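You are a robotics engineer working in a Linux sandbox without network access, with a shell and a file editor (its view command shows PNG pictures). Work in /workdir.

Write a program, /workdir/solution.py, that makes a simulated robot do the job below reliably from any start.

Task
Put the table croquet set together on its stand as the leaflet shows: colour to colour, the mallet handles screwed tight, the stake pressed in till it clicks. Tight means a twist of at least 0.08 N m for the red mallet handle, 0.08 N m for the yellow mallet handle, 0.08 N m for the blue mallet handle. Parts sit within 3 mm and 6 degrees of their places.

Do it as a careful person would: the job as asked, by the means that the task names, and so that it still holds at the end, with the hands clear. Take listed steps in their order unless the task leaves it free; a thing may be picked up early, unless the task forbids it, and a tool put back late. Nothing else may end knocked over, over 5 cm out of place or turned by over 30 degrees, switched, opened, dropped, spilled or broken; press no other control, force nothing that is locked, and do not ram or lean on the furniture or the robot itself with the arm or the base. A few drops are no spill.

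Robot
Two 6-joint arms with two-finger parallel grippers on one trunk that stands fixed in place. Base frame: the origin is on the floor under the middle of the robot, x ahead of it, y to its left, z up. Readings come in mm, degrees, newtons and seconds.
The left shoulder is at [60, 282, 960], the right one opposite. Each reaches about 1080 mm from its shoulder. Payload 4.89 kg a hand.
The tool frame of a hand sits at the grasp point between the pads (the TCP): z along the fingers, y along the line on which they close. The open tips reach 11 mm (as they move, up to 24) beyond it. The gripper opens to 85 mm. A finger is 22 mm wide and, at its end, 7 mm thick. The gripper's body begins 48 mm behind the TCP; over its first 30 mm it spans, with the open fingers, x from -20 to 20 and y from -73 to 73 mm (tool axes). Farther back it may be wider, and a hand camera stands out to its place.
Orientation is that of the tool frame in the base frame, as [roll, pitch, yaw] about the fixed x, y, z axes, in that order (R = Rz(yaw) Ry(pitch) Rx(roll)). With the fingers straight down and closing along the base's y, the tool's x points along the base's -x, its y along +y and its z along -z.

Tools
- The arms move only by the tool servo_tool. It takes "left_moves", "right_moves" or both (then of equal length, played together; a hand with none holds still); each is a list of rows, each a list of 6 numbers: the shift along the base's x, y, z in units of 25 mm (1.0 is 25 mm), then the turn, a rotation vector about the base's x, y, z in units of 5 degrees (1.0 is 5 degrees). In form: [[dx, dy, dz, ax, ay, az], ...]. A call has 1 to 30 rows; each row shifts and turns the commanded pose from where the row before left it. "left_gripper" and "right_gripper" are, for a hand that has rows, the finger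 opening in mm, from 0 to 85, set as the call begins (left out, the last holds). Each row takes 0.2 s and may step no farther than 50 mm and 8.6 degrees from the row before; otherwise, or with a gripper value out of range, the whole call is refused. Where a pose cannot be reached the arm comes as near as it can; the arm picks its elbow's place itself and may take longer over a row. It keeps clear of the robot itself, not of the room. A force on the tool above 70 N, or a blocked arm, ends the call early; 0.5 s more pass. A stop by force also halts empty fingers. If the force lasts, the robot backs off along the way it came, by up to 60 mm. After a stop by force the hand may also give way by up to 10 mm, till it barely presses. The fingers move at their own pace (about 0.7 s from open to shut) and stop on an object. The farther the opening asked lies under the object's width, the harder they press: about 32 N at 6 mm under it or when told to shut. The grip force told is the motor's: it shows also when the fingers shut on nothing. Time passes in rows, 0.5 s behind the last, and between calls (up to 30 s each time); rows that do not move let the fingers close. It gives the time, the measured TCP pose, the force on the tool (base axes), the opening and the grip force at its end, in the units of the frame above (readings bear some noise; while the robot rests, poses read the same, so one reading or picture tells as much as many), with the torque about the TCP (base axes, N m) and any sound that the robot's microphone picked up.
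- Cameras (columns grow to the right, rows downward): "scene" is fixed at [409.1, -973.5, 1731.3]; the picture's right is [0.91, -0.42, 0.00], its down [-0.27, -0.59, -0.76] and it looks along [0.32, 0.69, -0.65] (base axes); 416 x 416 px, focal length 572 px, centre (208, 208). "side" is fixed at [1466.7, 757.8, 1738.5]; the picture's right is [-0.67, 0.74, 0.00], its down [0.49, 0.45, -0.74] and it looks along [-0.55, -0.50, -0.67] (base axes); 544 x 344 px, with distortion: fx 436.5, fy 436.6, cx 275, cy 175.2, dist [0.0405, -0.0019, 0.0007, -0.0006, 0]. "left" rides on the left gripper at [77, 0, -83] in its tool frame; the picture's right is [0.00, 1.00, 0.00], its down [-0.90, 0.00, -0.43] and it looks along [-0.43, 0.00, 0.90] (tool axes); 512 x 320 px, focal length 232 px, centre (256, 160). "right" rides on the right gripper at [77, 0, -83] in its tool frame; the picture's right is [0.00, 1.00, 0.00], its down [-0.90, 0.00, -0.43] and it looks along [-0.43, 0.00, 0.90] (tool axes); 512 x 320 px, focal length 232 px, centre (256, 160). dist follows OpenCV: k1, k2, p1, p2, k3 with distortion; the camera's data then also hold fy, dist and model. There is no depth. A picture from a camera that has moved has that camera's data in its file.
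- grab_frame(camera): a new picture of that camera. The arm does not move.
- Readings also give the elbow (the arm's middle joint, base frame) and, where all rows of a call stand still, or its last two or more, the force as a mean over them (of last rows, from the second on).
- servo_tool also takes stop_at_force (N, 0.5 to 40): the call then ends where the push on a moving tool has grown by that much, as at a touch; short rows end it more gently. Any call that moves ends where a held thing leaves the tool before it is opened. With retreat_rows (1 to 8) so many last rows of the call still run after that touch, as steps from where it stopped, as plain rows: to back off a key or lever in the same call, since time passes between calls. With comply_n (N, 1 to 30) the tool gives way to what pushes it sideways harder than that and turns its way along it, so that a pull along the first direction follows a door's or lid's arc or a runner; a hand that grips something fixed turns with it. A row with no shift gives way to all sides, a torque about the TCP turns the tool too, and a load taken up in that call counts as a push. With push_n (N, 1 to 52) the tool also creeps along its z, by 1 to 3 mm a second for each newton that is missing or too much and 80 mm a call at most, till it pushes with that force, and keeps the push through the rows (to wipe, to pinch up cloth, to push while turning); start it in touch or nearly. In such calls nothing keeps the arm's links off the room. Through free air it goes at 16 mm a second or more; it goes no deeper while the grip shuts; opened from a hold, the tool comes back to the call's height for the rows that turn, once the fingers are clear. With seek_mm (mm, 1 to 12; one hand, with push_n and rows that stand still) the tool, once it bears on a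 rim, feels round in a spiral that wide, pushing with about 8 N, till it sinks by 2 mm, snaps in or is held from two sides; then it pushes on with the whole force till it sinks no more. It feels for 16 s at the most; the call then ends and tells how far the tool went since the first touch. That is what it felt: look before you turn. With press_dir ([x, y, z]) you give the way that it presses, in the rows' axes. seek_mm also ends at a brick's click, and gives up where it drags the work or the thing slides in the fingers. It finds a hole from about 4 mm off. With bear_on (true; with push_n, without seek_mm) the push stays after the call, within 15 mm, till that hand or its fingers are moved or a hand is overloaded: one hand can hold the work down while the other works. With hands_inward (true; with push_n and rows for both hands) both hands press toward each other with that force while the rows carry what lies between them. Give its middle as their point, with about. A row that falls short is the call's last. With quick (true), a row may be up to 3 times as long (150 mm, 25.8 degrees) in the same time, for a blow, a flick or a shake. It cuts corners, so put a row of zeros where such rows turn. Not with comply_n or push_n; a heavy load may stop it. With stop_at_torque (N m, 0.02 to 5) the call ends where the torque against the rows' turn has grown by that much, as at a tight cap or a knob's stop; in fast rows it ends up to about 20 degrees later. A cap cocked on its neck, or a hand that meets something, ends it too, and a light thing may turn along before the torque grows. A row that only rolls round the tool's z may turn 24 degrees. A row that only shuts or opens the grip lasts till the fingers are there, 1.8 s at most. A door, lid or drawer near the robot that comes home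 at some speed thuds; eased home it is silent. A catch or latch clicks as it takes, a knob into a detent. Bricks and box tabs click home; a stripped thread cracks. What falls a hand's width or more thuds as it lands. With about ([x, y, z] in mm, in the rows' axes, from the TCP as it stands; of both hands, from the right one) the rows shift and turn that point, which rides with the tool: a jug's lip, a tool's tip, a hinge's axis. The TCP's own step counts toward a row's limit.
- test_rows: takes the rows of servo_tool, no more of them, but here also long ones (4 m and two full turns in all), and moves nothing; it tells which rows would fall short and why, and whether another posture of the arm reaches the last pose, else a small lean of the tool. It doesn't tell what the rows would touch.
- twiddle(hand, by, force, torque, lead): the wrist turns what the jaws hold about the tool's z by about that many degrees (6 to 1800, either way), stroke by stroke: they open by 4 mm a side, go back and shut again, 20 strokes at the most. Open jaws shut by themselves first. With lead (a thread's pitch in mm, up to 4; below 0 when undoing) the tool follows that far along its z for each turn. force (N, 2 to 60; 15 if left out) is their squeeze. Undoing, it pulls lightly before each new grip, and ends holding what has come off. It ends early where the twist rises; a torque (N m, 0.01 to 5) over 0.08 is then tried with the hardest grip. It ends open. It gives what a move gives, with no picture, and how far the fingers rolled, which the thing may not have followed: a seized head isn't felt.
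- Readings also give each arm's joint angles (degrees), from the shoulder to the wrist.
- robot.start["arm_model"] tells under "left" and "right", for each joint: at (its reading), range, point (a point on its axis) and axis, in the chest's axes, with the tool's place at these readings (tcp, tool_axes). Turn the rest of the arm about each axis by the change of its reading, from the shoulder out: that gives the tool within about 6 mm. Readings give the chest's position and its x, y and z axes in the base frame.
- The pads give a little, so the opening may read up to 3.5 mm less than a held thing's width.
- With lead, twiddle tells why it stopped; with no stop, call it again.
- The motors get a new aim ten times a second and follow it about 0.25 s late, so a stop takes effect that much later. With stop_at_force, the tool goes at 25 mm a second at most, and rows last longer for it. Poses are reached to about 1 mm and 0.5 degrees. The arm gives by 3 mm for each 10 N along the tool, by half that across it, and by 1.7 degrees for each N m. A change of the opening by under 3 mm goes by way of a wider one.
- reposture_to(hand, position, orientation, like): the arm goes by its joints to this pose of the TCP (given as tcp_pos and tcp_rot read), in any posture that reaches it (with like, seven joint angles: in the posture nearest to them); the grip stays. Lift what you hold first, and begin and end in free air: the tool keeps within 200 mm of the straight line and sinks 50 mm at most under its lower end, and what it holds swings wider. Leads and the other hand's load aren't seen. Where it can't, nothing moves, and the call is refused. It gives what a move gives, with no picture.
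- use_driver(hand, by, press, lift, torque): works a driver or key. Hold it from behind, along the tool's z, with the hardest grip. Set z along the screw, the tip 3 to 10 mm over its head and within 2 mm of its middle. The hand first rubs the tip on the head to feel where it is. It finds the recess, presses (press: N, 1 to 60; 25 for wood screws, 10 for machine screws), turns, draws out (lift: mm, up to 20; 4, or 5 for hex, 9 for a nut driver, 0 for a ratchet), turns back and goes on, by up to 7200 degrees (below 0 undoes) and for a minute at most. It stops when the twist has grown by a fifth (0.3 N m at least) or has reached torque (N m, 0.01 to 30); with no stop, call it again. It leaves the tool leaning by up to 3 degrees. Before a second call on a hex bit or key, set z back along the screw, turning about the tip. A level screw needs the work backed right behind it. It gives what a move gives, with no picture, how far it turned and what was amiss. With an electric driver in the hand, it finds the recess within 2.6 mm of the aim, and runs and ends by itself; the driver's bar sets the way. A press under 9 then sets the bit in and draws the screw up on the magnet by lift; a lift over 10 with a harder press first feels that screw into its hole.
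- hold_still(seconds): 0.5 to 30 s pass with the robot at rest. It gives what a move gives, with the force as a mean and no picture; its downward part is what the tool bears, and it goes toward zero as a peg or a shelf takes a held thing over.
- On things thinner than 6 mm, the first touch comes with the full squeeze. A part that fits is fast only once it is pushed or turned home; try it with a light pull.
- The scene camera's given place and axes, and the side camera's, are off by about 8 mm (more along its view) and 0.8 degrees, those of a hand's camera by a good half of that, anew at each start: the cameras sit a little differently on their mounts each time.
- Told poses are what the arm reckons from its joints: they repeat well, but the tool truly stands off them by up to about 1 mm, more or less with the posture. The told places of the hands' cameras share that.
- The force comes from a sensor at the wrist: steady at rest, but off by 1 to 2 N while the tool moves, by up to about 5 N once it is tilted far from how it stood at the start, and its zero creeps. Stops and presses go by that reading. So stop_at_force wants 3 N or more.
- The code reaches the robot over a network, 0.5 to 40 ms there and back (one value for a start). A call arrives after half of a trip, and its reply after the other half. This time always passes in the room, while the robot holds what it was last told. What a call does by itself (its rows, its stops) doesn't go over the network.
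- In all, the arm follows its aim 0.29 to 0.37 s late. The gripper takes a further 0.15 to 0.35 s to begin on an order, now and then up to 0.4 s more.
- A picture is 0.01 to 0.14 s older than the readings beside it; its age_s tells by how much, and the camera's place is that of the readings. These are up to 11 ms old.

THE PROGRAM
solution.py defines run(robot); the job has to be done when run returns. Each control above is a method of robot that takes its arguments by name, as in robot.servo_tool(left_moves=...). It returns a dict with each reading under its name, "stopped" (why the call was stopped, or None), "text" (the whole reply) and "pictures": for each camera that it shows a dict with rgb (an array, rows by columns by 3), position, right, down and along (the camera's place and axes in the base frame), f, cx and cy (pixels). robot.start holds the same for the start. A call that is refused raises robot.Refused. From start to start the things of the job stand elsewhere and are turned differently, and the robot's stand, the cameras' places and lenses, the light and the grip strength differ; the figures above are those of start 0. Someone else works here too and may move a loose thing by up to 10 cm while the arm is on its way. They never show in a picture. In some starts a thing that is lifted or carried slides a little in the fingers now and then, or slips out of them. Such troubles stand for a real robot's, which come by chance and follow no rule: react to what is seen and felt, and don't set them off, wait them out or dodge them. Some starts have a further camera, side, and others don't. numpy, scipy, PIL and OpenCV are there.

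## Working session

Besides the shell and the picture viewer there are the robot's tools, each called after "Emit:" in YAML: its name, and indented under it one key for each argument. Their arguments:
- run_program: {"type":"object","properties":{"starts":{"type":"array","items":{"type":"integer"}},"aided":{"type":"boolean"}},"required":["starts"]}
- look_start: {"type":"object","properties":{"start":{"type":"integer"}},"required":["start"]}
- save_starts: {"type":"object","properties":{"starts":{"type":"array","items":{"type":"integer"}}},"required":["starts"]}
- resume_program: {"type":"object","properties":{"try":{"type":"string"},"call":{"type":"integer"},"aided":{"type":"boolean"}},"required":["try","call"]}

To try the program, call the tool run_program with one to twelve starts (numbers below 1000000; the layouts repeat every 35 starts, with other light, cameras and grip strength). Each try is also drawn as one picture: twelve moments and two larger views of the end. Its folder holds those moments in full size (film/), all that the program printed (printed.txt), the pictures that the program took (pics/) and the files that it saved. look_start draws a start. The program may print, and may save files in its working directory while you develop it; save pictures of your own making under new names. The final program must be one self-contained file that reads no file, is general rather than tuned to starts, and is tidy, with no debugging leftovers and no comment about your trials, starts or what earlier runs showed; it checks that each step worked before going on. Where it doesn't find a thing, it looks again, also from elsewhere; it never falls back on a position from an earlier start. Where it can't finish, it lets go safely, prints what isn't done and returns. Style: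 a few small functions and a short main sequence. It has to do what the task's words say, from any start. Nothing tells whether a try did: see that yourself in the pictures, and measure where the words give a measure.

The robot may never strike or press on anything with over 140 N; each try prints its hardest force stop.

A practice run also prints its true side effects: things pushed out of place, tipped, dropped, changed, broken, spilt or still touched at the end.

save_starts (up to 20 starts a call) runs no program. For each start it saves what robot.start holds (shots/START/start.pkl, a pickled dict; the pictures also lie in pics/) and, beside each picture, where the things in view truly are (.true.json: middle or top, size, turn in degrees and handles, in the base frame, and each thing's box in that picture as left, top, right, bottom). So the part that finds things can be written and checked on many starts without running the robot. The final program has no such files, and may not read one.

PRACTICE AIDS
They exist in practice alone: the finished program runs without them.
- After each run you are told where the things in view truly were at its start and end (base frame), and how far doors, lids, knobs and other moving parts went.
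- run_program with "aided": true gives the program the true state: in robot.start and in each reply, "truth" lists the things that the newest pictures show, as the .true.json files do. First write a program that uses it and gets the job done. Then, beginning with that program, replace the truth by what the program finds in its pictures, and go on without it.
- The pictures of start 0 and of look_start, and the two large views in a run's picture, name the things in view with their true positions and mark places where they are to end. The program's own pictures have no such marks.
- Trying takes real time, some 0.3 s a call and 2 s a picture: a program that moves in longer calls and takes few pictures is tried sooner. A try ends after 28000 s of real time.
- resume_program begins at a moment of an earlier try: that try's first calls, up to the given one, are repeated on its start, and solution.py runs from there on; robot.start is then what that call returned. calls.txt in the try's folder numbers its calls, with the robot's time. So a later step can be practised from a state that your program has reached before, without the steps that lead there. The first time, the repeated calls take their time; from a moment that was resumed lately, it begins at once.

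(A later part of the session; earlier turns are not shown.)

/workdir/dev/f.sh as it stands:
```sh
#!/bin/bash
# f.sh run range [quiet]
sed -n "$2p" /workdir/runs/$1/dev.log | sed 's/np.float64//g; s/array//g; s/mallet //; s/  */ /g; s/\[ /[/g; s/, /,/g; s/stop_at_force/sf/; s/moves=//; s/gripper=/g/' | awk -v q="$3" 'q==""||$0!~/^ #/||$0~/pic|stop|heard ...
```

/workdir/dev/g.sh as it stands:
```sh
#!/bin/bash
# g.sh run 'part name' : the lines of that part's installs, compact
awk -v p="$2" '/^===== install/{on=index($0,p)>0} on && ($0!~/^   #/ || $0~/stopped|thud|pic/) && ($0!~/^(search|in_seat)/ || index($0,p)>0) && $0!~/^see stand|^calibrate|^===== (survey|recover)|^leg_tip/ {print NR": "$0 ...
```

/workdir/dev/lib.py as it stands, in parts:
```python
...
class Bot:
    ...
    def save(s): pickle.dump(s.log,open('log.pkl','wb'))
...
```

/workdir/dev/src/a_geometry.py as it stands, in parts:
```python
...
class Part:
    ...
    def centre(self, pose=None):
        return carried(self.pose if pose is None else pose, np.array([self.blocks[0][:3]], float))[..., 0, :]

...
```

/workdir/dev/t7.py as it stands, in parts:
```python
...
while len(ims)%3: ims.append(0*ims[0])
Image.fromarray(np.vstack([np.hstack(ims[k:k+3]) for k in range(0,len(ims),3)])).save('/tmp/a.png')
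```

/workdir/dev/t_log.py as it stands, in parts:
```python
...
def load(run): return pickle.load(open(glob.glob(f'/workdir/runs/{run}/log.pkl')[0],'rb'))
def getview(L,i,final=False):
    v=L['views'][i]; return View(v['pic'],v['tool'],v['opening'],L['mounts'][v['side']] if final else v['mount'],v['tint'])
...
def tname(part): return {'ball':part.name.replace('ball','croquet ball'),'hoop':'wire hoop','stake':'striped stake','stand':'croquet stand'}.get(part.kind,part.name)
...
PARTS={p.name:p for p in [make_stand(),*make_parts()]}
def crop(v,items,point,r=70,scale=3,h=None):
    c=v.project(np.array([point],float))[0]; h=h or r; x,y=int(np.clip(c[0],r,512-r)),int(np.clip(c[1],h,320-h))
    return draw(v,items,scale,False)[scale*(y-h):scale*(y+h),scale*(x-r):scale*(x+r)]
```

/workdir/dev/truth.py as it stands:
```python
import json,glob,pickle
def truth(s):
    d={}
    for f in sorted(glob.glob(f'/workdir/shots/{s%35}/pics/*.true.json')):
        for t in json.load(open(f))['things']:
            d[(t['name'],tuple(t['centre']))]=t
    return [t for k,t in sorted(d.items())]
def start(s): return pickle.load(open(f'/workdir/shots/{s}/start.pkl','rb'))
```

```bash
cd /workdir/dev; ./g.sh 033_start237 "red mallet head" | uniq -f3 | sed -n '6,70p'
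```

```text
67: grasp red head tare -0.7 o 26.0 
72: INJECT drop red head [827.6 84.7 838.5]
75: FAILED it slipped out of the fingers
(pic 11 12 13 14 15 16) 96: search red head [0.41,0.53,0.34,0.29,0.2,0.35] [854. 83. 776.] tilt 0 
110: ===== install red head real 188
111: plan red head left hold [-0. 0. 24.] z [0.0,0.0,-1.0] w 26 o 44 
(pic 17) 114: search red head [0.51,0.14,0.18,0.16,0.29,0.28] [856. 78. 770.] tilt 0 
115: see red head [0.39,0.51,0.14,0.18,0.16,0.29,0.28] at [856. 78. 770.] err [1.8 -5.1 -5.9] tilt 0.0/90 dyaw 0.0 
116: study red head at [856. 78. 770.] err [1.8 -5.1 -5.9] tilt 90.0/90 dyaw 0.0 
117: plan red head left hold [0. 17. -0.] z [-0.0,-1.0,0.0] w 66 o 74 
(pic 18) 120: study red head at [858. 75. 770.] err [4.3 -7.8 -5.9] tilt 90.0/90 dyaw 0.2 
122: #53 t145 L4 sf=6 -> [858.6,74.8,799.8] [180,0,-167] F [1.0,0.0,2.0] o 74.8 STOP
(pic 19) 127: search red head [0.4,0.61,0.29,0.26,0.23,0.32] [851. 89. 794.] tilt 90 
128: see red head [0.52,0.4,0.61,0.29,0.26,0.23,0.32] at [851. 89. 794.] err [-3. 5.5 17.9] tilt 89.9/90 dyaw -0.5 
(pic 20) 131: search red head [0.62,0.19,0.16,0.0,0.0,0.01] [854. 83. 772.] tilt 0 
132: see red head [0.28,0.62,0.19,0.16,0.0,0.0,0.01] at [854. 83. 772.] err [0.3 -0.2 -3.5] tilt 0.0/90 dyaw 2.2 
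133: locate red head at [856. 85. 765.] err [2.1 1.5 -10.6] tilt 5.6/90 dyaw 3.7 
134: plan red head left hold [-6.2 0. 23.2] z [0.26,0.0,-0.97] w 26 o 44 
(pic 21) 138: see red head [0.68] at [854. 78. 764.] err [0.5 -4.9 -11.9] tilt 5.6/90 dyaw -1.0 
139: study red head at [854. 78. 764.] err [0.5 -4.9 -11.9] tilt 174.4/90 dyaw -1.0 
140: plan red head left hold [0. 0. -17.] z [-0.0,-0.0,1.0] w 66 o 74 
(pic 22) 143: study red head at [859. 77. 764.] err [5.2 -5.9 -11.8] tilt 174.4/90 dyaw -0.9 
145: #66 t171 L5 sf=6 -> [862.5,75.6,796.8] [176,-3,-168] F [0.2,-0.8,3.0] o 74.8 STOP
148: grasp TROUBLE the fingers did not close on it [0.28,0.62,0.19,0.16,0.0,0.0,0.01,0.68]
149: FAILED the fingers did not close on it
(pic 23 24 25 26 27 28) 171: search red head [0.49,0.5,0.35,0.36,0.27,0.31] [855. 84. 774.] tilt 0 
185: ===== install red head real 277
186: plan red head left hold [-0. 0. 24.] z [0.0,0.0,-1.0] w 26 o 44 
(pic 29) 189: search red head [0.5,0.26,0.43,0.22,0.28,0.26] [854. 83. 771.] tilt 24 
190: see red head [0.5,0.5,0.26,0.43,0.22,0.28,0.26] at [854. 83. 770.] err [-0. -0.1 -5.6] tilt 23.3/90 dyaw -0.3 
191: study red head at [854. 83. 770.] err [-0. -0.1 -5.6] tilt 94.4/90 dyaw -0.3 
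192: plan red head left hold [-41.6 -8.2 -0. ] z [0.94,0.34,0.0] w 26 o 34 
(pic 30) 196: study red head at [854. 83. 770.] err [-0. 0.1 -5.7] tilt 94.4/90 dyaw -0.3 
200: grasp red head tare 0.4 o 26.4 
203: plan red head right hold [-0. 0. 24.] z [0.0,0.0,-1.0] w 26 o 44 
(pic 31) 206: see_load [0.56] at [733. 23. 919.] err [6.6 -0.2 -1.8] tilt 34.9/34 dyaw 32.3 hold [-42.2 -9.3 0.4] 
207: hold_out left [710.9 53. 941.2] z [0.61,-0.64,-0.46] 
208: plan red head right hold [-0. 0. 24.] z [0.0,0.0,-1.0] w 26 o 44 
(pic 32) 211: study red head at [732. 23. 919.] err [6.4 -0.5 -2. ] tilt 145.1/34 dyaw 32.4 
212: plan red head NO PLAN of 24 
213: plan red head right hold [-6.2 0. 23.2] z [0.26,0.0,-0.97] w 26 o 44 
(pic 33) 217: see_load [0.48] at [733. -52. 860.] err [-5.5 -1.5 -3.9] tilt 55.1/124 dyaw -30.8 hold [-42.7 9.1 -0.3] 
218: hold_out left [734.2 -25.9 895.4] z [-0.18,-0.55,-0.82] 
219: plan red head right hold [-6.2 0. 23.2] z [0.26,-0.0,-0.97] w 26 o 44 
(pic 34) 222: study red head at [733. -52. 860.] err [-5.1 -1.5 -3.8] tilt 105.8/124 dyaw -30.9 
223: plan red head NO PLAN of 24 
224: plan red head right hold [-12. 0. 20.8] z [0.5,-0.0,-0.87] w 26 o 44 
(pic 35) 228: see_load [0.48] at [729. -62. 830.] err [-0.3 -10. -12.9] tilt 83.4/100 dyaw 85.7 hold [-53.4 -0.3 -13. ] 
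229: hold_out left [727. -40.5 880.7] z [-0.04,-0.52,-0.85] 
230: plan red head right hold [-6.2 0. 23.2] z [0.26,0.0,-0.97] w 26 o 44 
(pic 36) 233: study red head at [729. -61. 831.] err [0.4 -9. -11.9] tilt 83.3/100 dyaw 85.7 
237: grasp red head tare -2.1 o 26.0 
(pic 37) 244: see_load [0.35] at [802. -33. 811.] err [-0.8 7.9 -0.9] tilt 1.3/90 dyaw 1.5 hold [-1.8 -0.8 29.9] 
(pic 38) 248: see_load [0.41] at [802. -29. 818.] err [-0.8 7.9 -0.8] tilt 0.1/90 dyaw 1.2 hold [-1.4 -0.7 29.9] 
251: #118 t293 R8 sf=8 -> [802.5,-30.4,813.3] [180,16,-91] F [0.9,-0.2,0.6] o 26.0 STOP
(pic 39) 255: see_load [0.41] at [802. -29. 818.] err [-0.3 6.5 -0.6] tilt 0.5/91 dyaw 0.9 hold [-1.1 -0.5 29.8] 
258: #123 t299 R8 sf=8 -> [802.4,-28.3,812.7] [180,16,-91] F [0.2,-0.6,0.5] o 26.0 STOP
(pic 40) 262: see_load [0.43] at [802. -29. 817.] err [-0. 6.1 -0.6] tilt 0.2/91 dyaw -0.1 hold [-0.4 -0.5 30.1] 
266: #129 t307 R8 sf=8 -> [802.4,-30.7,811.8] [180,16,-91] F [1.1,0.1,-0.3] o 26.0 STOP
(pic 41) 270: see_load [0.48] at [803. -29. 818.] err [-0.4 5.7 -1.5] tilt 0.3/91 dyaw 0.8 hold [-0. -0.4 30.4] 
275: #136 t316 R8 sf=8 -> [801.2,-29.2,810.6] [180,17,-91] F [2.1,-0.4,-0.1] o 26.0 STOP
(pic 42) 279: see_load [0.43] at [802. -29. 818.] err [-0.2 5.1 -1.1] tilt 0.2/91 dyaw 0.8 hold [0.3 -0.3 30.4] 
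284: #143 t325 R8 sf=8 -> [803.1,-28.1,810.9] [179,16,-91] F [0.1,-0.7,1.7] o 26.0 STOP
286: FAILED it did not go in
(pic 43) 291: ===== install red head real 460
```

```bash
cd /workdir/dev; cat > hv.py <<'E'
from t5 import *
from PIL import Image
# hv.py name run:i ... : crops round the true place, with the pose that the program had after that picture
name=sys.argv[1]; ims=[]; Ls={}
for a in sys.argv[2:]:
    r,i=a.split(':'); i=int(i); L=Ls.setdefault(r,None) or load(r); Ls[r]=L; v=getview(L,i); Rr=L['views'][i]; p=PARTS[name]
    pose=L['views'][min(i+1,len(L['views'])-1)]['poses'][name]
    T=[t for t in Rr['truth'] if t['name']==tname(p)]
    c=min(T,key=lambda t:norm(t['centre']-p.centre(pose if pose is not None else Rr['tool'])))['centre'] if T else p.centre(pose)
    im=crop(v,[(p,pose)] if pose is not None and 'n' not in os.environ else [],c,int(os.environ.get('r',60)),int(os.environ.get('k',3))); cv2.putText(im,a[-7:],(3,16),0,0.5,(255,255,255),1); ims.append(im)
while len(ims)%4: ims.append(0*ims[0])
Image.fromarray(np.vstack([np.hstack(ims[k:k+4]) for k in range(0,len(ims),4)])).save('/tmp/a.png')
E
sed -i '1a import os' hv.py; python3 hv.py "yellow mallet head" 033_start236:{27,28,29,36}; cp /tmp/a.png /tmp/b.png; python3 hv.py "red mallet head" 033_start237:{17,19,20,21}; python3 -c "
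from PIL import Image; import numpy as np
Image.fromarray(np.vstack([np.array(Image.open(f)) for f in ('/tmp/b.png','/tmp/a.png')])).save('/tmp/a.png')"
```

```text
(no output)
```

View /tmp/a.png

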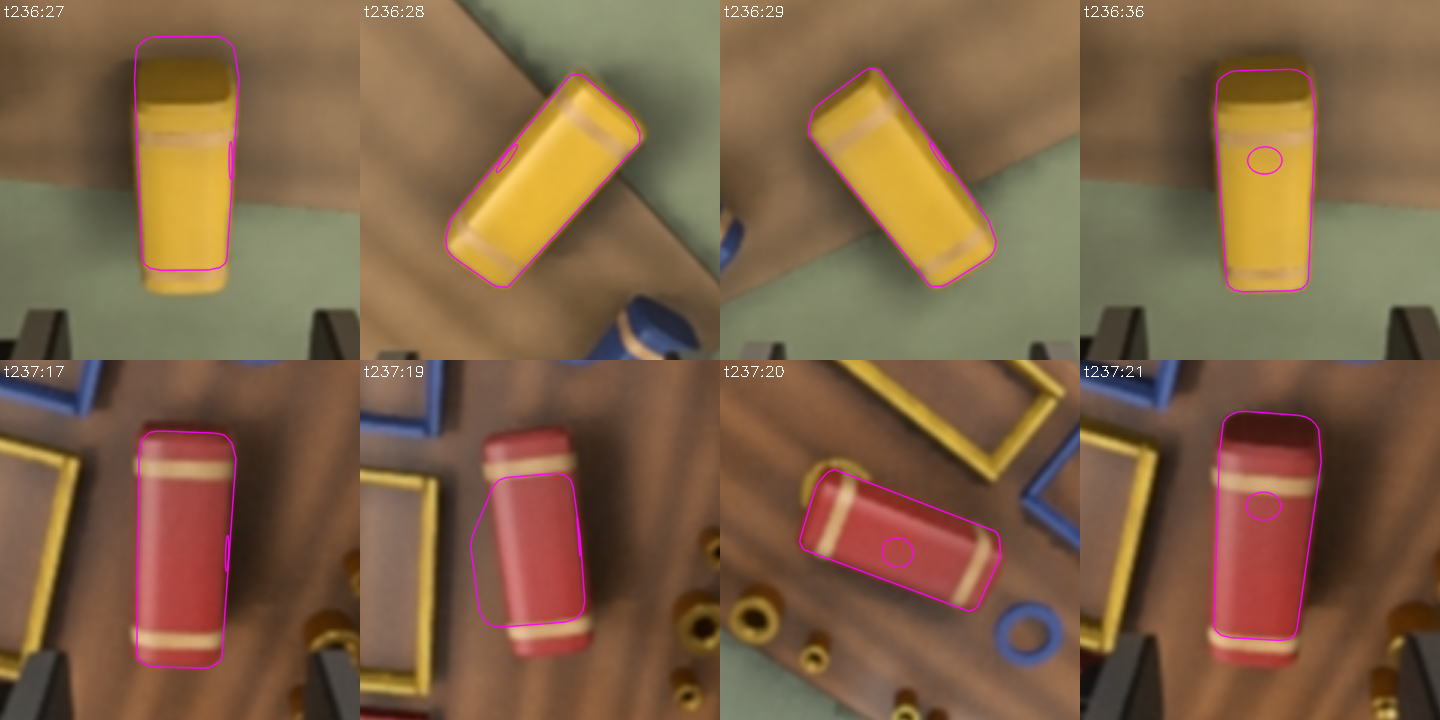

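```bash
cd /workdir/dev; ./g.sh 033_start237 "hoop" | uniq -f3 | grep -v "search hoop" | sed -n '1,42p' | cut -c1-150
```

```text
1437: ===== install hoop 1 real 1895
1438: plan hoop 1 right hold [-2.6 0. 76.2] z [0.26,0.0,-0.97] w 3 o 21 
(pic 249) 1441: see hoop 1 [0.62] at [752. -234. 782.] err [-1.7 1.1 0. ] tilt 0.0/2 dyaw -0.1 
1445: grasp hoop 1 tare -0.7 o 3.3 
1449: INJECT drop hoop 1 [875.3 -97. 904.7]
1452: FAILED it slipped out of the fingers
1486: ===== install hoop 1 real 1954
(pic 256) 1489: see hoop 1 [0.96] at [849. -138. 747.] err [-0.1 -0.4 0.9] tilt 89.9/83 dyaw 2.0 
(pic 257) 1492: see hoop 1 [0.91] at [849. -136. 746.] err [0.2 1.7 0.3] tilt 89.9/83 dyaw 0.8 
1493: locate hoop 1 at [849. -137. 746.] err [0.1 0.7 -0.1] tilt 82.8/83 dyaw 0.4 
1494: plan hoop 1 right hold [-21. 23.7 28.3] z [-0.0,-0.97,-0.26] w 3 o 11 
(pic 258) 1497: study hoop 1 at [849. -137. 746.] err [0.1 0.6 -0. ] tilt 82.8/83 dyaw 0.4 
1499: #715 t1620 R5 sf=6 -> [827.6,-128.9,765.0] [-180,8,-88] F [0.8,-1.1,1.1] o 10.8 STOP
1502: grasp hoop 1 tare -0.4 o 3.3 
1505: plan hoop 1 left hold [-7.1 0. 73.6] z [0.71,-0.0,-0.71] w 3 o 21 
(pic 259) 1508: see_load [0.83] at [708. 60. 869.] err [0.2 0.1 0.1] tilt 71.8/72 dyaw -0.4 hold [-20.1 19.8 26.4] 
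1509: hold_out right [722. 51.1 893.3] z [0.32,0.71,-0.63] 
1510: plan hoop 1 left hold [-12. 0. 78.5] z [0.71,-0.0,-0.71] w 3 o 21 
(pic 260) 1513: study hoop 1 at [708. 60. 869.] err [0.3 0.3 0.2] tilt 71.8/72 dyaw -0.4 
1517: grasp hoop 1 tare 0.4 o 3.5 
1521: #730 t1654 L17 -> [753.1,43.0,909.6] [-140,-6,-153] F [3.3,-0.2,-0.7] o 0.0 heard: thud,thud LEFT
1522: FAILED it slipped out of the fingers
1557: ===== install hoop 1 real 2037
1558: plan hoop 1 right hold [-2.6 0. 76.2] z [0.26,0.0,-0.97] w 3 o 21 
(pic 267) 1561: see hoop 1 [0.6] at [677. -235. 782.] err [-2.1 0.4 0. ] tilt 0.1/2 dyaw 0.1 
1565: grasp hoop 1 tare -1.0 o 3.3 
(pic 268) 1571: see_load [] at [921. -46. 838.] err [1.6 0.5 -0.6] tilt 0.1/2 dyaw 0.1 hold [-2.7 2.3 76.2] 
(pic 269) 1582: in_seat hoop 1 [0.72] [0. 0. 0.] lean 2.4 at [908. -44. 794.] err [0.2 1.7 -0. ] tilt 2.4/2 dyaw -0.1 
1583: ===== install hoop 3 real 2069
1584: plan hoop 3 left hold [-5. 0. 75.2] z [0.5,0.0,-0.87] w 3 o 21 
(pic 270) 1590: see hoop 3 [0.69] at [677. -342. 782.] err [-0.6 2.8 0. ] tilt 0.1/2 dyaw 0.1 
1594: grasp hoop 3 tare -0.4 o 3.5 
1598: INJECT drop hoop 3 [739.1 -221.8 902.7]
1601: FAILED it slipped out of the fingers
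1635: in_seat hoop 1 [0.64] [0. 0.3 0.1] lean 3.1 at [908. -46. 794.] err [0.1 -0.1 0.1] tilt 3.1/2 dyaw -0.0 
1636: ===== install hoop 3 real 2124
1637: plan hoop 3 left hold [-12. 0. 78.5] z [0.71,-0.0,-0.71] w 3 o 21 
(pic 277) 1641: see hoop 3 [0.66] at [752. -344. 782.] err [-0.9 0.7 0. ] tilt 0.0/2 dyaw -0.7 
1645: grasp hoop 3 tare 0.1 o 3.5 
(pic 278) 1652: see_load [] at [920. 107. 838.] err [-0.7 0.7 0.2] tilt 0.3/1 dyaw -0.1 hold [12. -0.4 79. ] 
(pic 279) 1663: in_seat hoop 3 [0.62] [-0. -0.1 0. ] lean -1.7 at [911. 106. 794.] err [0.3 -0.1 0. ] tilt 1.7/2 dyaw 0.1 
```

```bash
cd /workdir/dev; ./g.sh 033_start238 "hoop" | uniq -f3 | grep -v -E "search hoop|in_seat" | sed -n '1,60p' | cut -c1-150
```

```text
1151: ===== install hoop 1 real 1654
1152: plan hoop 1 right hold [-0. 0. 76.5] z [0.0,0.0,-1.0] w 3 o 21 
(pic 204) 1155: see hoop 1 [0.66] at [720. -270. 782.] err [-1.1 0.1 0. ] tilt 0.1/3 dyaw 0.2 
1159: grasp hoop 1 tare -0.3 o 3.3 
1163: INJECT drop hoop 1 [693.8 -70. 896.5]
1164: #590 t1350 R5 Rg11.3 -> [684.3,0.4,892.0] [-180,0,-95] F [-1.7,-0.8,-0.4] o 10.9 heard: thud
1166: FAILED it slipped out of the fingers
1198: ===== install hoop 1 real 1713
1199: plan hoop 1 right hold [-0. 0. 76.5] z [0.0,0.0,-1.0] w 3 o 21 
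(pic 211) 1202: see hoop 1 [0.61] at [794. -280. 782.] err [-2. -0.5 0. ] tilt 0.1/3 dyaw 0.6 
1206: grasp hoop 1 tare -0.2 o 3.3 
(pic 212) 1212: see_load [] at [666. 143. 840.] err [-1.3 2.2 0.6] tilt 0.2/1 dyaw 0.2 hold [2.1 0.9 76.8] 
1222: ===== install hoop 3 real 1744
1223: plan hoop 3 right hold [0. -0. 76.5] z [-0.0,0.0,-1.0] w 3 o 21 
(pic 214) 1227: see hoop 3 [0.77] at [779. -388. 782.] err [-0.7 1.1 0. ] tilt 0.1/3 dyaw 0.6 
1231: grasp hoop 3 tare -0.1 o 3.3 
1235: INJECT drop hoop 3 [680.4 -80. 880.1]
1236: #629 t1437 R5 Rg11.3 -> [665.7,-37.7,881.2] [-180,0,-108] F [-1.5,-0.9,-0.2] o 10.9 heard: thud
1237: #630 t1438 R1 Rg0.0 -> [665.7,-37.7,881.2] [-180,0,-108] F [-1.6,-0.6,0.0] o 0.0 heard: thud
1238: FAILED it slipped out of the fingers
1375: ===== install hoop 3 real 1947
1376: locate TROUBLE there is no place to look from []
1378: FAILED there is no place to look from
1458: FAILED it was not found
1460: ===== install hoop 3 real 2038
1493: see TROUBLE the hoop is not where it was [0.04,0.09,0.14,0.16,0.0,0.12,0.15]
1496: FAILED the hoop is not where it was
1527: ===== install hoop 3 real 2110
1531: see TROUBLE the hoop is not where it was [0.05,0.21,0.14,0.21,0.14,0.21,0.36]
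1534: FAILED the hoop is not where it was
```

```bash
cd /workdir/dev; W=170 ./f.sh 033_start237 1511,1521; ./g.sh 033_start236 "stake" | uniq -f3 | grep -v -E "in_seat" | sed -n '6,60p' | cut -c1-150
```

```text
 #722 t1638 L19 Lg21.0 -> [650.6,118.9,945.4] [-143,18,-173] F [3.1,0.2,-1.1] o 20.9
 #723 pic 260 left
study hoop 1 at [708. 60. 869.] err [0.3 0.3 0.2] tilt 71.8/72 dyaw -0.4 
 #724 t1639 L4 -> [661.3,103.0,922.6] [-143,18,-173] F [3.4,-0.4,-0.4] o 20.9
 #725 t1642 L4 sf=6 -> [673.4,79.9,892.2] [-143,19,-173] F [3.0,-0.4,-0.5] o 20.9
 #726 t1643 L1 Lg0.0 -> [673.4,80.0,892.2] [-143,19,-173] F [2.7,0.0,-0.5] o 3.5
grasp hoop 1 tare 0.4 o 3.5 
 #727 t1644 R1 Rg21.0 -> [722.0,51.0,893.4] [129,-9,149] F [1.7,-1.8,1.6] o 20.9
 #728 t1646 R6 -> [699.8,1.1,937.2] [129,-9,149] F [2.3,-2.2,2.3] o 20.9
 #729 t1652 R23 -> [660.8,-459.6,1091.5] [-180,0,-180] F [0.2,-1.3,0.4] o 20.9
 #730 t1654 L17 -> [753.1,43.0,909.6] [-140,-6,-153] F [3.3,-0.2,-0.7] o 0.0 heard: thud,thud stopped in row 8 (left hand): the held thing left the tool; the commanded po

954: INJECT drop stake [712.1 40.1 894.4]
957: FAILED it slipped out of the fingers
(pic 142 143 144 145 146 147) 989: search stake [0.13,0.42,0.17,0.14,0.23,0.26] [803. -74. 765.] tilt 89 
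994: ===== install stake real 1385
(pic 148) 997: search stake [0.32,0.28,0.18,0.13,0.27,0.37] [888. -63. 747.] tilt 90 
998: see stake [0.15,0.32,0.28,0.18,0.13,0.27,0.37] at [888. -63. 747.] err [111.1 27.9 -71.1] tilt 90.0/26 
(pic 149) 1001: search stake [0.3,0.13,0.07,0.43,0.1,0.17] [879. 57. 747.] tilt 90 
1002: see stake [0.04,0.3,0.13,0.07,0.43,0.1,0.17] at [879. 57. 747.] err [22.4 159.4 -123.2] tilt 90.0/16 
1003: locate stake at [880. 56. 748.] err [22.6 158.2 -121.6] tilt 91.2/16 
1004: plan stake left hold [-19. 0. 20.] z [1.0,0.0,0.0] w 14 o 22 
(pic 150) 1008: study stake at [880. 56. 748.] err [222.6 516.2 -275.6] tilt 91.2/3 
(pic 151) 1016: search stake [0.06,0.21,0.05,0.06,0.1,0.05] [805. -109. 748.] tilt 90 
1017: see TROUBLE the stake is not where it was [0.0,0.06,0.21,0.05,0.06,0.1,0.05]
1019: grasp TROUBLE the stake is not where it was [0.17,0.0,0.06,0.21,0.05,0.06,0.1,0.05]
1020: FAILED the stake is not where it was
(pic 152 153 154) 1031: #510 t1154 R17 -> [671.6,-111.1,1089.6] [180,0,180] F [-0.5,0.0,0.7] o 0.0 heard: thud LEFT
(pic 155 156 157) 1050: search stake [0.25,0.18,0.23,0.23,0.1,0.14] [745. -130. 749.] tilt 90 
(pic 158 159 160 161 162 163) 1073: search stake [0.5,0.28,0.34,0.34,0.13,0.15] [740. -132. 753.] tilt 90 
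1078: ===== install stake real 1501
(pic 164) 1081: see stake [0.78] at [743. -134. 748.] err [5. 0.5 -8.4] tilt 81.2/93 
(pic 165) 1084: see stake [0.56] at [742. -129. 755.] err [4.3 4.6 -1.5] tilt 90.0/93 
1085: locate stake at [741. -131. 757.] err [3. 3. 0.5] tilt 92.3/93 
1086: plan stake right hold [-21.3 -5.7 45. ] z [0.97,0.26,0.0] w 14 o 22 
(pic 166) 1089: study stake at [740. -131. 756.] err [2.4 2.8 0.5] tilt 92.3/93 
1091: #536 t1212 R5 sf=6 -> [738.9,-141.7,788.6] [166,-2,-143] F [-1.0,-0.2,2.0] o 22.0 STOP
(pic 167) 1097: see stake [0.78] at [742. -134. 750.] err [3.8 0.4 -5.9] tilt 82.9/93 
(pic 168) 1100: see stake [0.57] at [741. -129. 751.] err [3.3 5. -5. ] tilt 82.9/93 
1101: locate stake at [740. -132. 757.] err [2.2 2.2 0.9] tilt 91.6/93 
1102: plan stake right hold [-21.3 -5.7 20. ] z [0.97,0.26,0.0] w 14 o 22 
(pic 169) 1105: study stake at [738. -133. 757.] err [0.5 1.3 0.8] tilt 91.7/93 
1107: #547 t1232 R4 sf=6 -> [717.6,-159.9,789.6] [163,-2,-143] F [-1.2,0.2,2.5] o 22.0 STOP
1111: grasp TROUBLE the fingers did not close on it [0.78,0.56,0.78,0.57]
1112: FAILED the fingers did not close on it
(pic 170 171 172 173 174 175) 1140: search stake [0.53,0.32,0.16,0.19,0.4,0.23] [739. -133. 754.] tilt 90 
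1145: ===== install stake real 1571
(pic 176) 1148: see stake [0.79] at [742. -134. 749.] err [4.3 0.4 -7.3] tilt 81.9/93 
(pic 177) 1151: see stake [0.58] at [742. -129. 750.] err [3.6 5.2 -6. ] tilt 81.9/93 
1152: locate stake at [740. -132. 756.] err [2.5 2.4 0.4] tilt 91.7/93 
1153: plan stake right hold [-21.3 -5.7 45. ] z [0.97,0.26,0.0] w 14 o 22 
(pic 178) 1156: study stake at [740. -132. 756.] err [2. 2.2 0.3] tilt 91.7/93 
1158: #571 t1282 R5 sf=6 -> [737.9,-141.1,788.0] [168,-2,-144] F [-0.7,-0.2,2.0] o 22.0 STOP
(pic 179) 1164: see stake [0.77] at [742. -133. 750.] err [4.3 0.6 -6.5] tilt 82.0/93 
(pic 180) 1167: see stake [0.55] at [741. -129. 750.] err [3.5 5.1 -5.5] tilt 82.0/93 
1168: locate stake at [741. -131. 757.] err [2.8 2.6 0.5] tilt 91.1/93 
1169: plan stake right hold [-21.3 -5.7 20. ] z [0.97,0.26,0.0] w 14 o 22 
(pic 181) 1172: study stake at [741. -131. 757.] err [3. 2.7 0.5] tilt 91.1/93 
1174: #582 t1302 R4 sf=6 -> [716.8,-154.6,787.7] [172,-1,-144] F [-0.5,0.1,2.2] o 22.0 STOP
1178: grasp TROUBLE the fingers did not close on it [0.79,0.58,0.77,0.55]
1179: FAILED the fingers did not close on it
(pic 182 183 184 185 186 187) 1207: search stake [0.55,0.37,0.17,0.26,0.1,0.26] [738. -132. 754.] tilt 90 
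1214: real time 1658 cpu 245
```

```bash
cd /workdir/dev; ./g.sh 033_start238 "stake" | uniq -f3 | grep -v -E "in_seat" | sed -n '6,24p' | cut -c1-150;  ./g.sh 033_start239 "red mallet handle" | uniq -f3 | grep -v -E "in_seat" | sed -n '6,16p' | cut -c1-170
```

```text
1604: FAILED it slipped out of the fingers
(pic 288 289 290 291 292 293) 1631: search stake [0.11,0.18,0.37,0.21,0.15,0.35] [579. 558. 803.] tilt 0 
(pic 294 295 296 297 298 299) 1656: search stake [0.21,0.47,0.19,0.13,0.23,0.29] [783. 117. 764.] tilt 90 
1660: ===== install stake real 2261
(pic 300) 1663: search stake [0.21,0.13,0.26,0.26,0.17,0.26] [814. 105. 746.] tilt 90 
1664: see TROUBLE the stake is not where it was [0.04,0.21,0.13,0.26,0.26,0.17,0.26]
1667: FAILED the stake is not where it was
(pic 301 302 303 304 305 306) 1694: search stake [0.24,0.26,0.21,0.15,0.33,0.04] [554. 560. 746.] tilt 90 
(pic 307 308 309 310 311 312) 1718: search stake [0.03,0.04,0.14,0.45,0.31,0.03] [788. 62. 764.] tilt 90 
1722: ===== install stake real 2338
(pic 313) 1726: search stake [0.04,0.06,0.09,0.0,0.0,0.12] [693. 206. 765.] tilt 90 
1727: see TROUBLE the stake is not where it was [0.05,0.04,0.06,0.09,0.0,0.0,0.12]
1730: FAILED the stake is not where it was
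(pic 314 315 316 317 318 319) 1757: search stake [0.27,0.24,0.19,0.08,0.17,0.23] [552. 559. 746.] tilt 90 
(pic 320 321 322 323 324 325) 1782: search stake [0.21,0.07,0.2,0.06,0.3,0.39] [776. -158. 749.] tilt 90 
(pic 326 327 328 329 330 331) 1807: search stake [0.16,0.22,0.15,0.0,0.34,0.52] [798. 57. 764.] tilt 90 
1811: ===== install stake real 2468
(pic 332) 1814: search stake [0.1,0.08,0.04,0.05,0.16,0.04] [646. -131. 765.] tilt 90 
1815: see TROUBLE the stake is not where it was [0.16,0.1,0.08,0.04,0.05,0.16,0.04]
543: #281 t641 R1 Rg0.0 -> [719.3,-55.4,1016.3] [-180,0,-158] F [0.5,-1.0,-0.4] o 0.0 heard: thud,thud,thud
544: FAILED it slipped out of the fingers
(pic 77 78 79 80 81 82) 567: search red handle [0.0,0.0,0.4,0.0,0.02,0.02] [712. 20. 765.] tilt 90 
578: ===== install red handle real 868
(pic 83) 581: search red handle [0.0,0.06,0.07,0.1,0.1,0.08] [727. -108. 765.] tilt 90 
582: see TROUBLE the handle is not where it was [0.14,0.0,0.06,0.07,0.1,0.1,0.08]
585: FAILED the handle is not where it was
(pic 84 85 86 87 88 89) 606: search red handle [0.17,0.0,0.2,0.0,0.04,0.0] [694. -129. 766.] tilt 90 
(pic 90 91 92 93 94 95) 635: search red handle [0.0,0.0,0.01,0.03,0.04,0.03] [695. -133. 766.] tilt 90 
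(pic 96 97 98 99 100 101) 656: search red handle [0.03,0.14,0.0,0.0,0.04,0.0] [694. -133. 765.] tilt 90 
659: FAILED it was not found
```

```bash
cd /workdir/dev; grep -n -B9 "the stand is not where" ../runs/033_start236/dev.log | head -12 | cut -c1-160; for r in 238 239; do grep -n -B7 "FAILED it does not sit" ../runs/033_start$r/dev.log | cut -c1-150 | grep -v "moves="; done;  grep -n -B14 "FAILED it does not sit" ../runs/033_start237/dev.log | tail -15 | cut -c1-150 | grep -v "moves="; grep -B22 -A10 "FAILED it did not go in" ../runs/030_start232/dev.log | grep -E "see|stop_at|FAIL" | cut -c1-150
```

```text
675-   #314 t732  Lmoves=1 Lgripper=0.0 -> [575.8, 67.1, 945.8] [171, 20, 136] F [0.7, 1.4, 0.6] o 16.0
676-grasp red mallet handle tare 0.1 o 16.0 
677-   #315 t733  Rmoves=1 Rgripper=30.0 -> [653.7, 10.8, 896.9] [171, -19, 142] F [-0.6, -0.1, 0.6] o 30.0
678-   #316 t735  Rmoves=6 -> [664.9, -10.7, 962.5] [171, -19, 142] F [-1.1, -0.4, 0.7] o 30.0
679-   #317 t740  Rmoves=22 -> [659.2, -459.6, 1089.6] [180, 0, 180] F [-0.6, 0.3, 0.3] o 30.0
680-   #318 t746  Lmoves=22 -> [803.8, -59.7, 1015.9] [180, -30, -88] F [-1.6, 0.1, -0.6] o 15.5
681-   #319 pic 103 left
682-see_load [0.73] at [804. -57. 929.] err [ 0.9  1.2 -0.8] tilt 6.5/6 hold [ -0.1  -6.9 187.5] 
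683-search stand [0.09, 0.1, 0.09, 0.21, 0.1, 0.06] [766.  41. 750.] tilt 0 
684:see TROUBLE the stand is not where it was [0.32, 0.09, 0.1, 0.09, 0.21, 0.1, 0.06]
685:FAILED the stand is not where it was
1314-in_seat red ball [0.91] [-0.2  0.2 -0. ] lean 0.0 at [726. 120. 778.] err [-0.5  0.4 -0. ] 
1315-in_seat hoop 1 [0.65] [-0.1 -0.2  0.1] lean 3.1 at [677. 141. 794.] err [0.2 0.7 0. ] tilt 3.1/3 dyaw 0.1 
1316-===== install blue ball real 1863
1318-   #669 pic 233 right
1319-see stand [0.85] at [727.  34. 758.] err [-0.1  1.7  0. ] dyaw 0.2 
1320-in_seat blue ball [0.07] [-0.   0.1  0. ] lean -0.0 at [715. -54. 778.] err [ -7.8 -35.7   2. ] 
1321:FAILED it does not sit in its place
1156-in_seat red ball [0.1] [ 0.  0. -0.] lean -0.0 at [775. -62. 778.] err [24.2  1.8  2. ] 
1157-in_seat blue ball [0.78] [-0.1  0.1 -0.2] lean 0.0 at [799. 112. 778.] err [-0.3  0.2 -0.2] 
1158-===== install red ball real 1670
1160-   #587 pic 195 right
1161-see stand [0.9] at [782.  24. 758.] err [ 0.6 -1.3  0. ] dyaw 0.2 
1162-in_seat red ball [0.11] [ 0.1  0.1 -0. ] lean -0.0 at [776. -64. 778.] err [24.5 -0.2  2. ] 
1163:FAILED it does not sit in its place
501-   #249 pic 73 right
502-see_load [0.34] at [804. 151. 817.] err [-0.1  3.  -2.6] tilt 0.4/90 dyaw 0.3 hold [-15.2  -0.6  22.2] 
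503-see stand [0.73] at [852.  58. 758.] err [ 0.2 -0.9  0. ] dyaw -0.3 
505-   #251 pic 74 right
506-see_load [0.3] at [802. 147. 818.] err [-0.5  3.6 -3. ] tilt 0.4/90 dyaw 0.6 hold [-15.8  -0.5  22.3] 
507-see stand [0.7] at [852.  58. 758.] err [ 0.1 -1.1  0. ] dyaw -0.2 
512-   #256 pic 75 right
513-see stand [0.73] at [852.  58. 758.] err [ 0.2 -1.   0. ] dyaw -0.2 
514-in_seat blue mallet head [0.35] [0. 0. 0.] lean -0.0 at [803. 146. 773.] err [ 0.5  3.1 -5. ] tilt 0.0/90 dyaw -0.4 
515:FAILED it does not sit in its place
see_load [0.84] at [828. -89. 931.] err [ 1.1 -0.2 -0.5] tilt 0.2/0 hold [  0.9  -0.6 189.1] 
see stand [0.77] at [729. -75. 759.] err [-0.3 -1.4  0.8] dyaw -0.2 
   #163 t336  Rmoves=9 stop_at_force=4 -> [828.5, -87.8, 977.6] [-180, 1, -173] F [-0.3, -0.1, 2.6] o 16.0 stopped in row 8 (right hand): the force on
see_load [0.83] at [829. -89. 930.] err [ 1.6 -0.6 -0.9] tilt 0.6/0 hold [  1.4  -0.8 188.9] 
see stand [0.77] at [729. -75. 759.] err [-0.1 -1.4  0.8] dyaw -0.1 
   #169 t344  Rmoves=9 stop_at_force=4 -> [828.0, -89.3, 976.7] [-180, 1, -173] F [0.4, -0.1, 1.8] o 16.0 stopped in row 8 (right hand): the force on 
see_load [0.83] at [828. -88. 929.] err [ 1.4 -0.3 -0.7] tilt 0.3/1 hold [  1.3  -0.8 189.3] 
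see stand [0.78] at [729. -75. 759.] err [-0.2 -1.3  0.8] dyaw -0.1 
   #175 t352  Rmoves=8 stop_at_force=4 -> [826.2, -86.3, 976.6] [-180, 1, -173] F [-0.1, -0.1, 2.0] o 16.0 stopped in row 7 (right hand): the force on
FAILED it did not go in
see stand [0.8] at [729. -76. 759.] err [ 0.  -1.5  0.8] dyaw -0.2 
see_load [0.63] at [829. -89. 930.] err [ 1.4 -0.  -0.8] tilt 0.2/1 hold [  1.8  -0.4 189.2] 
see stand [0.74] at [728. -76. 759.] err [-0.5 -1.8  0.8] dyaw -0.2 
```

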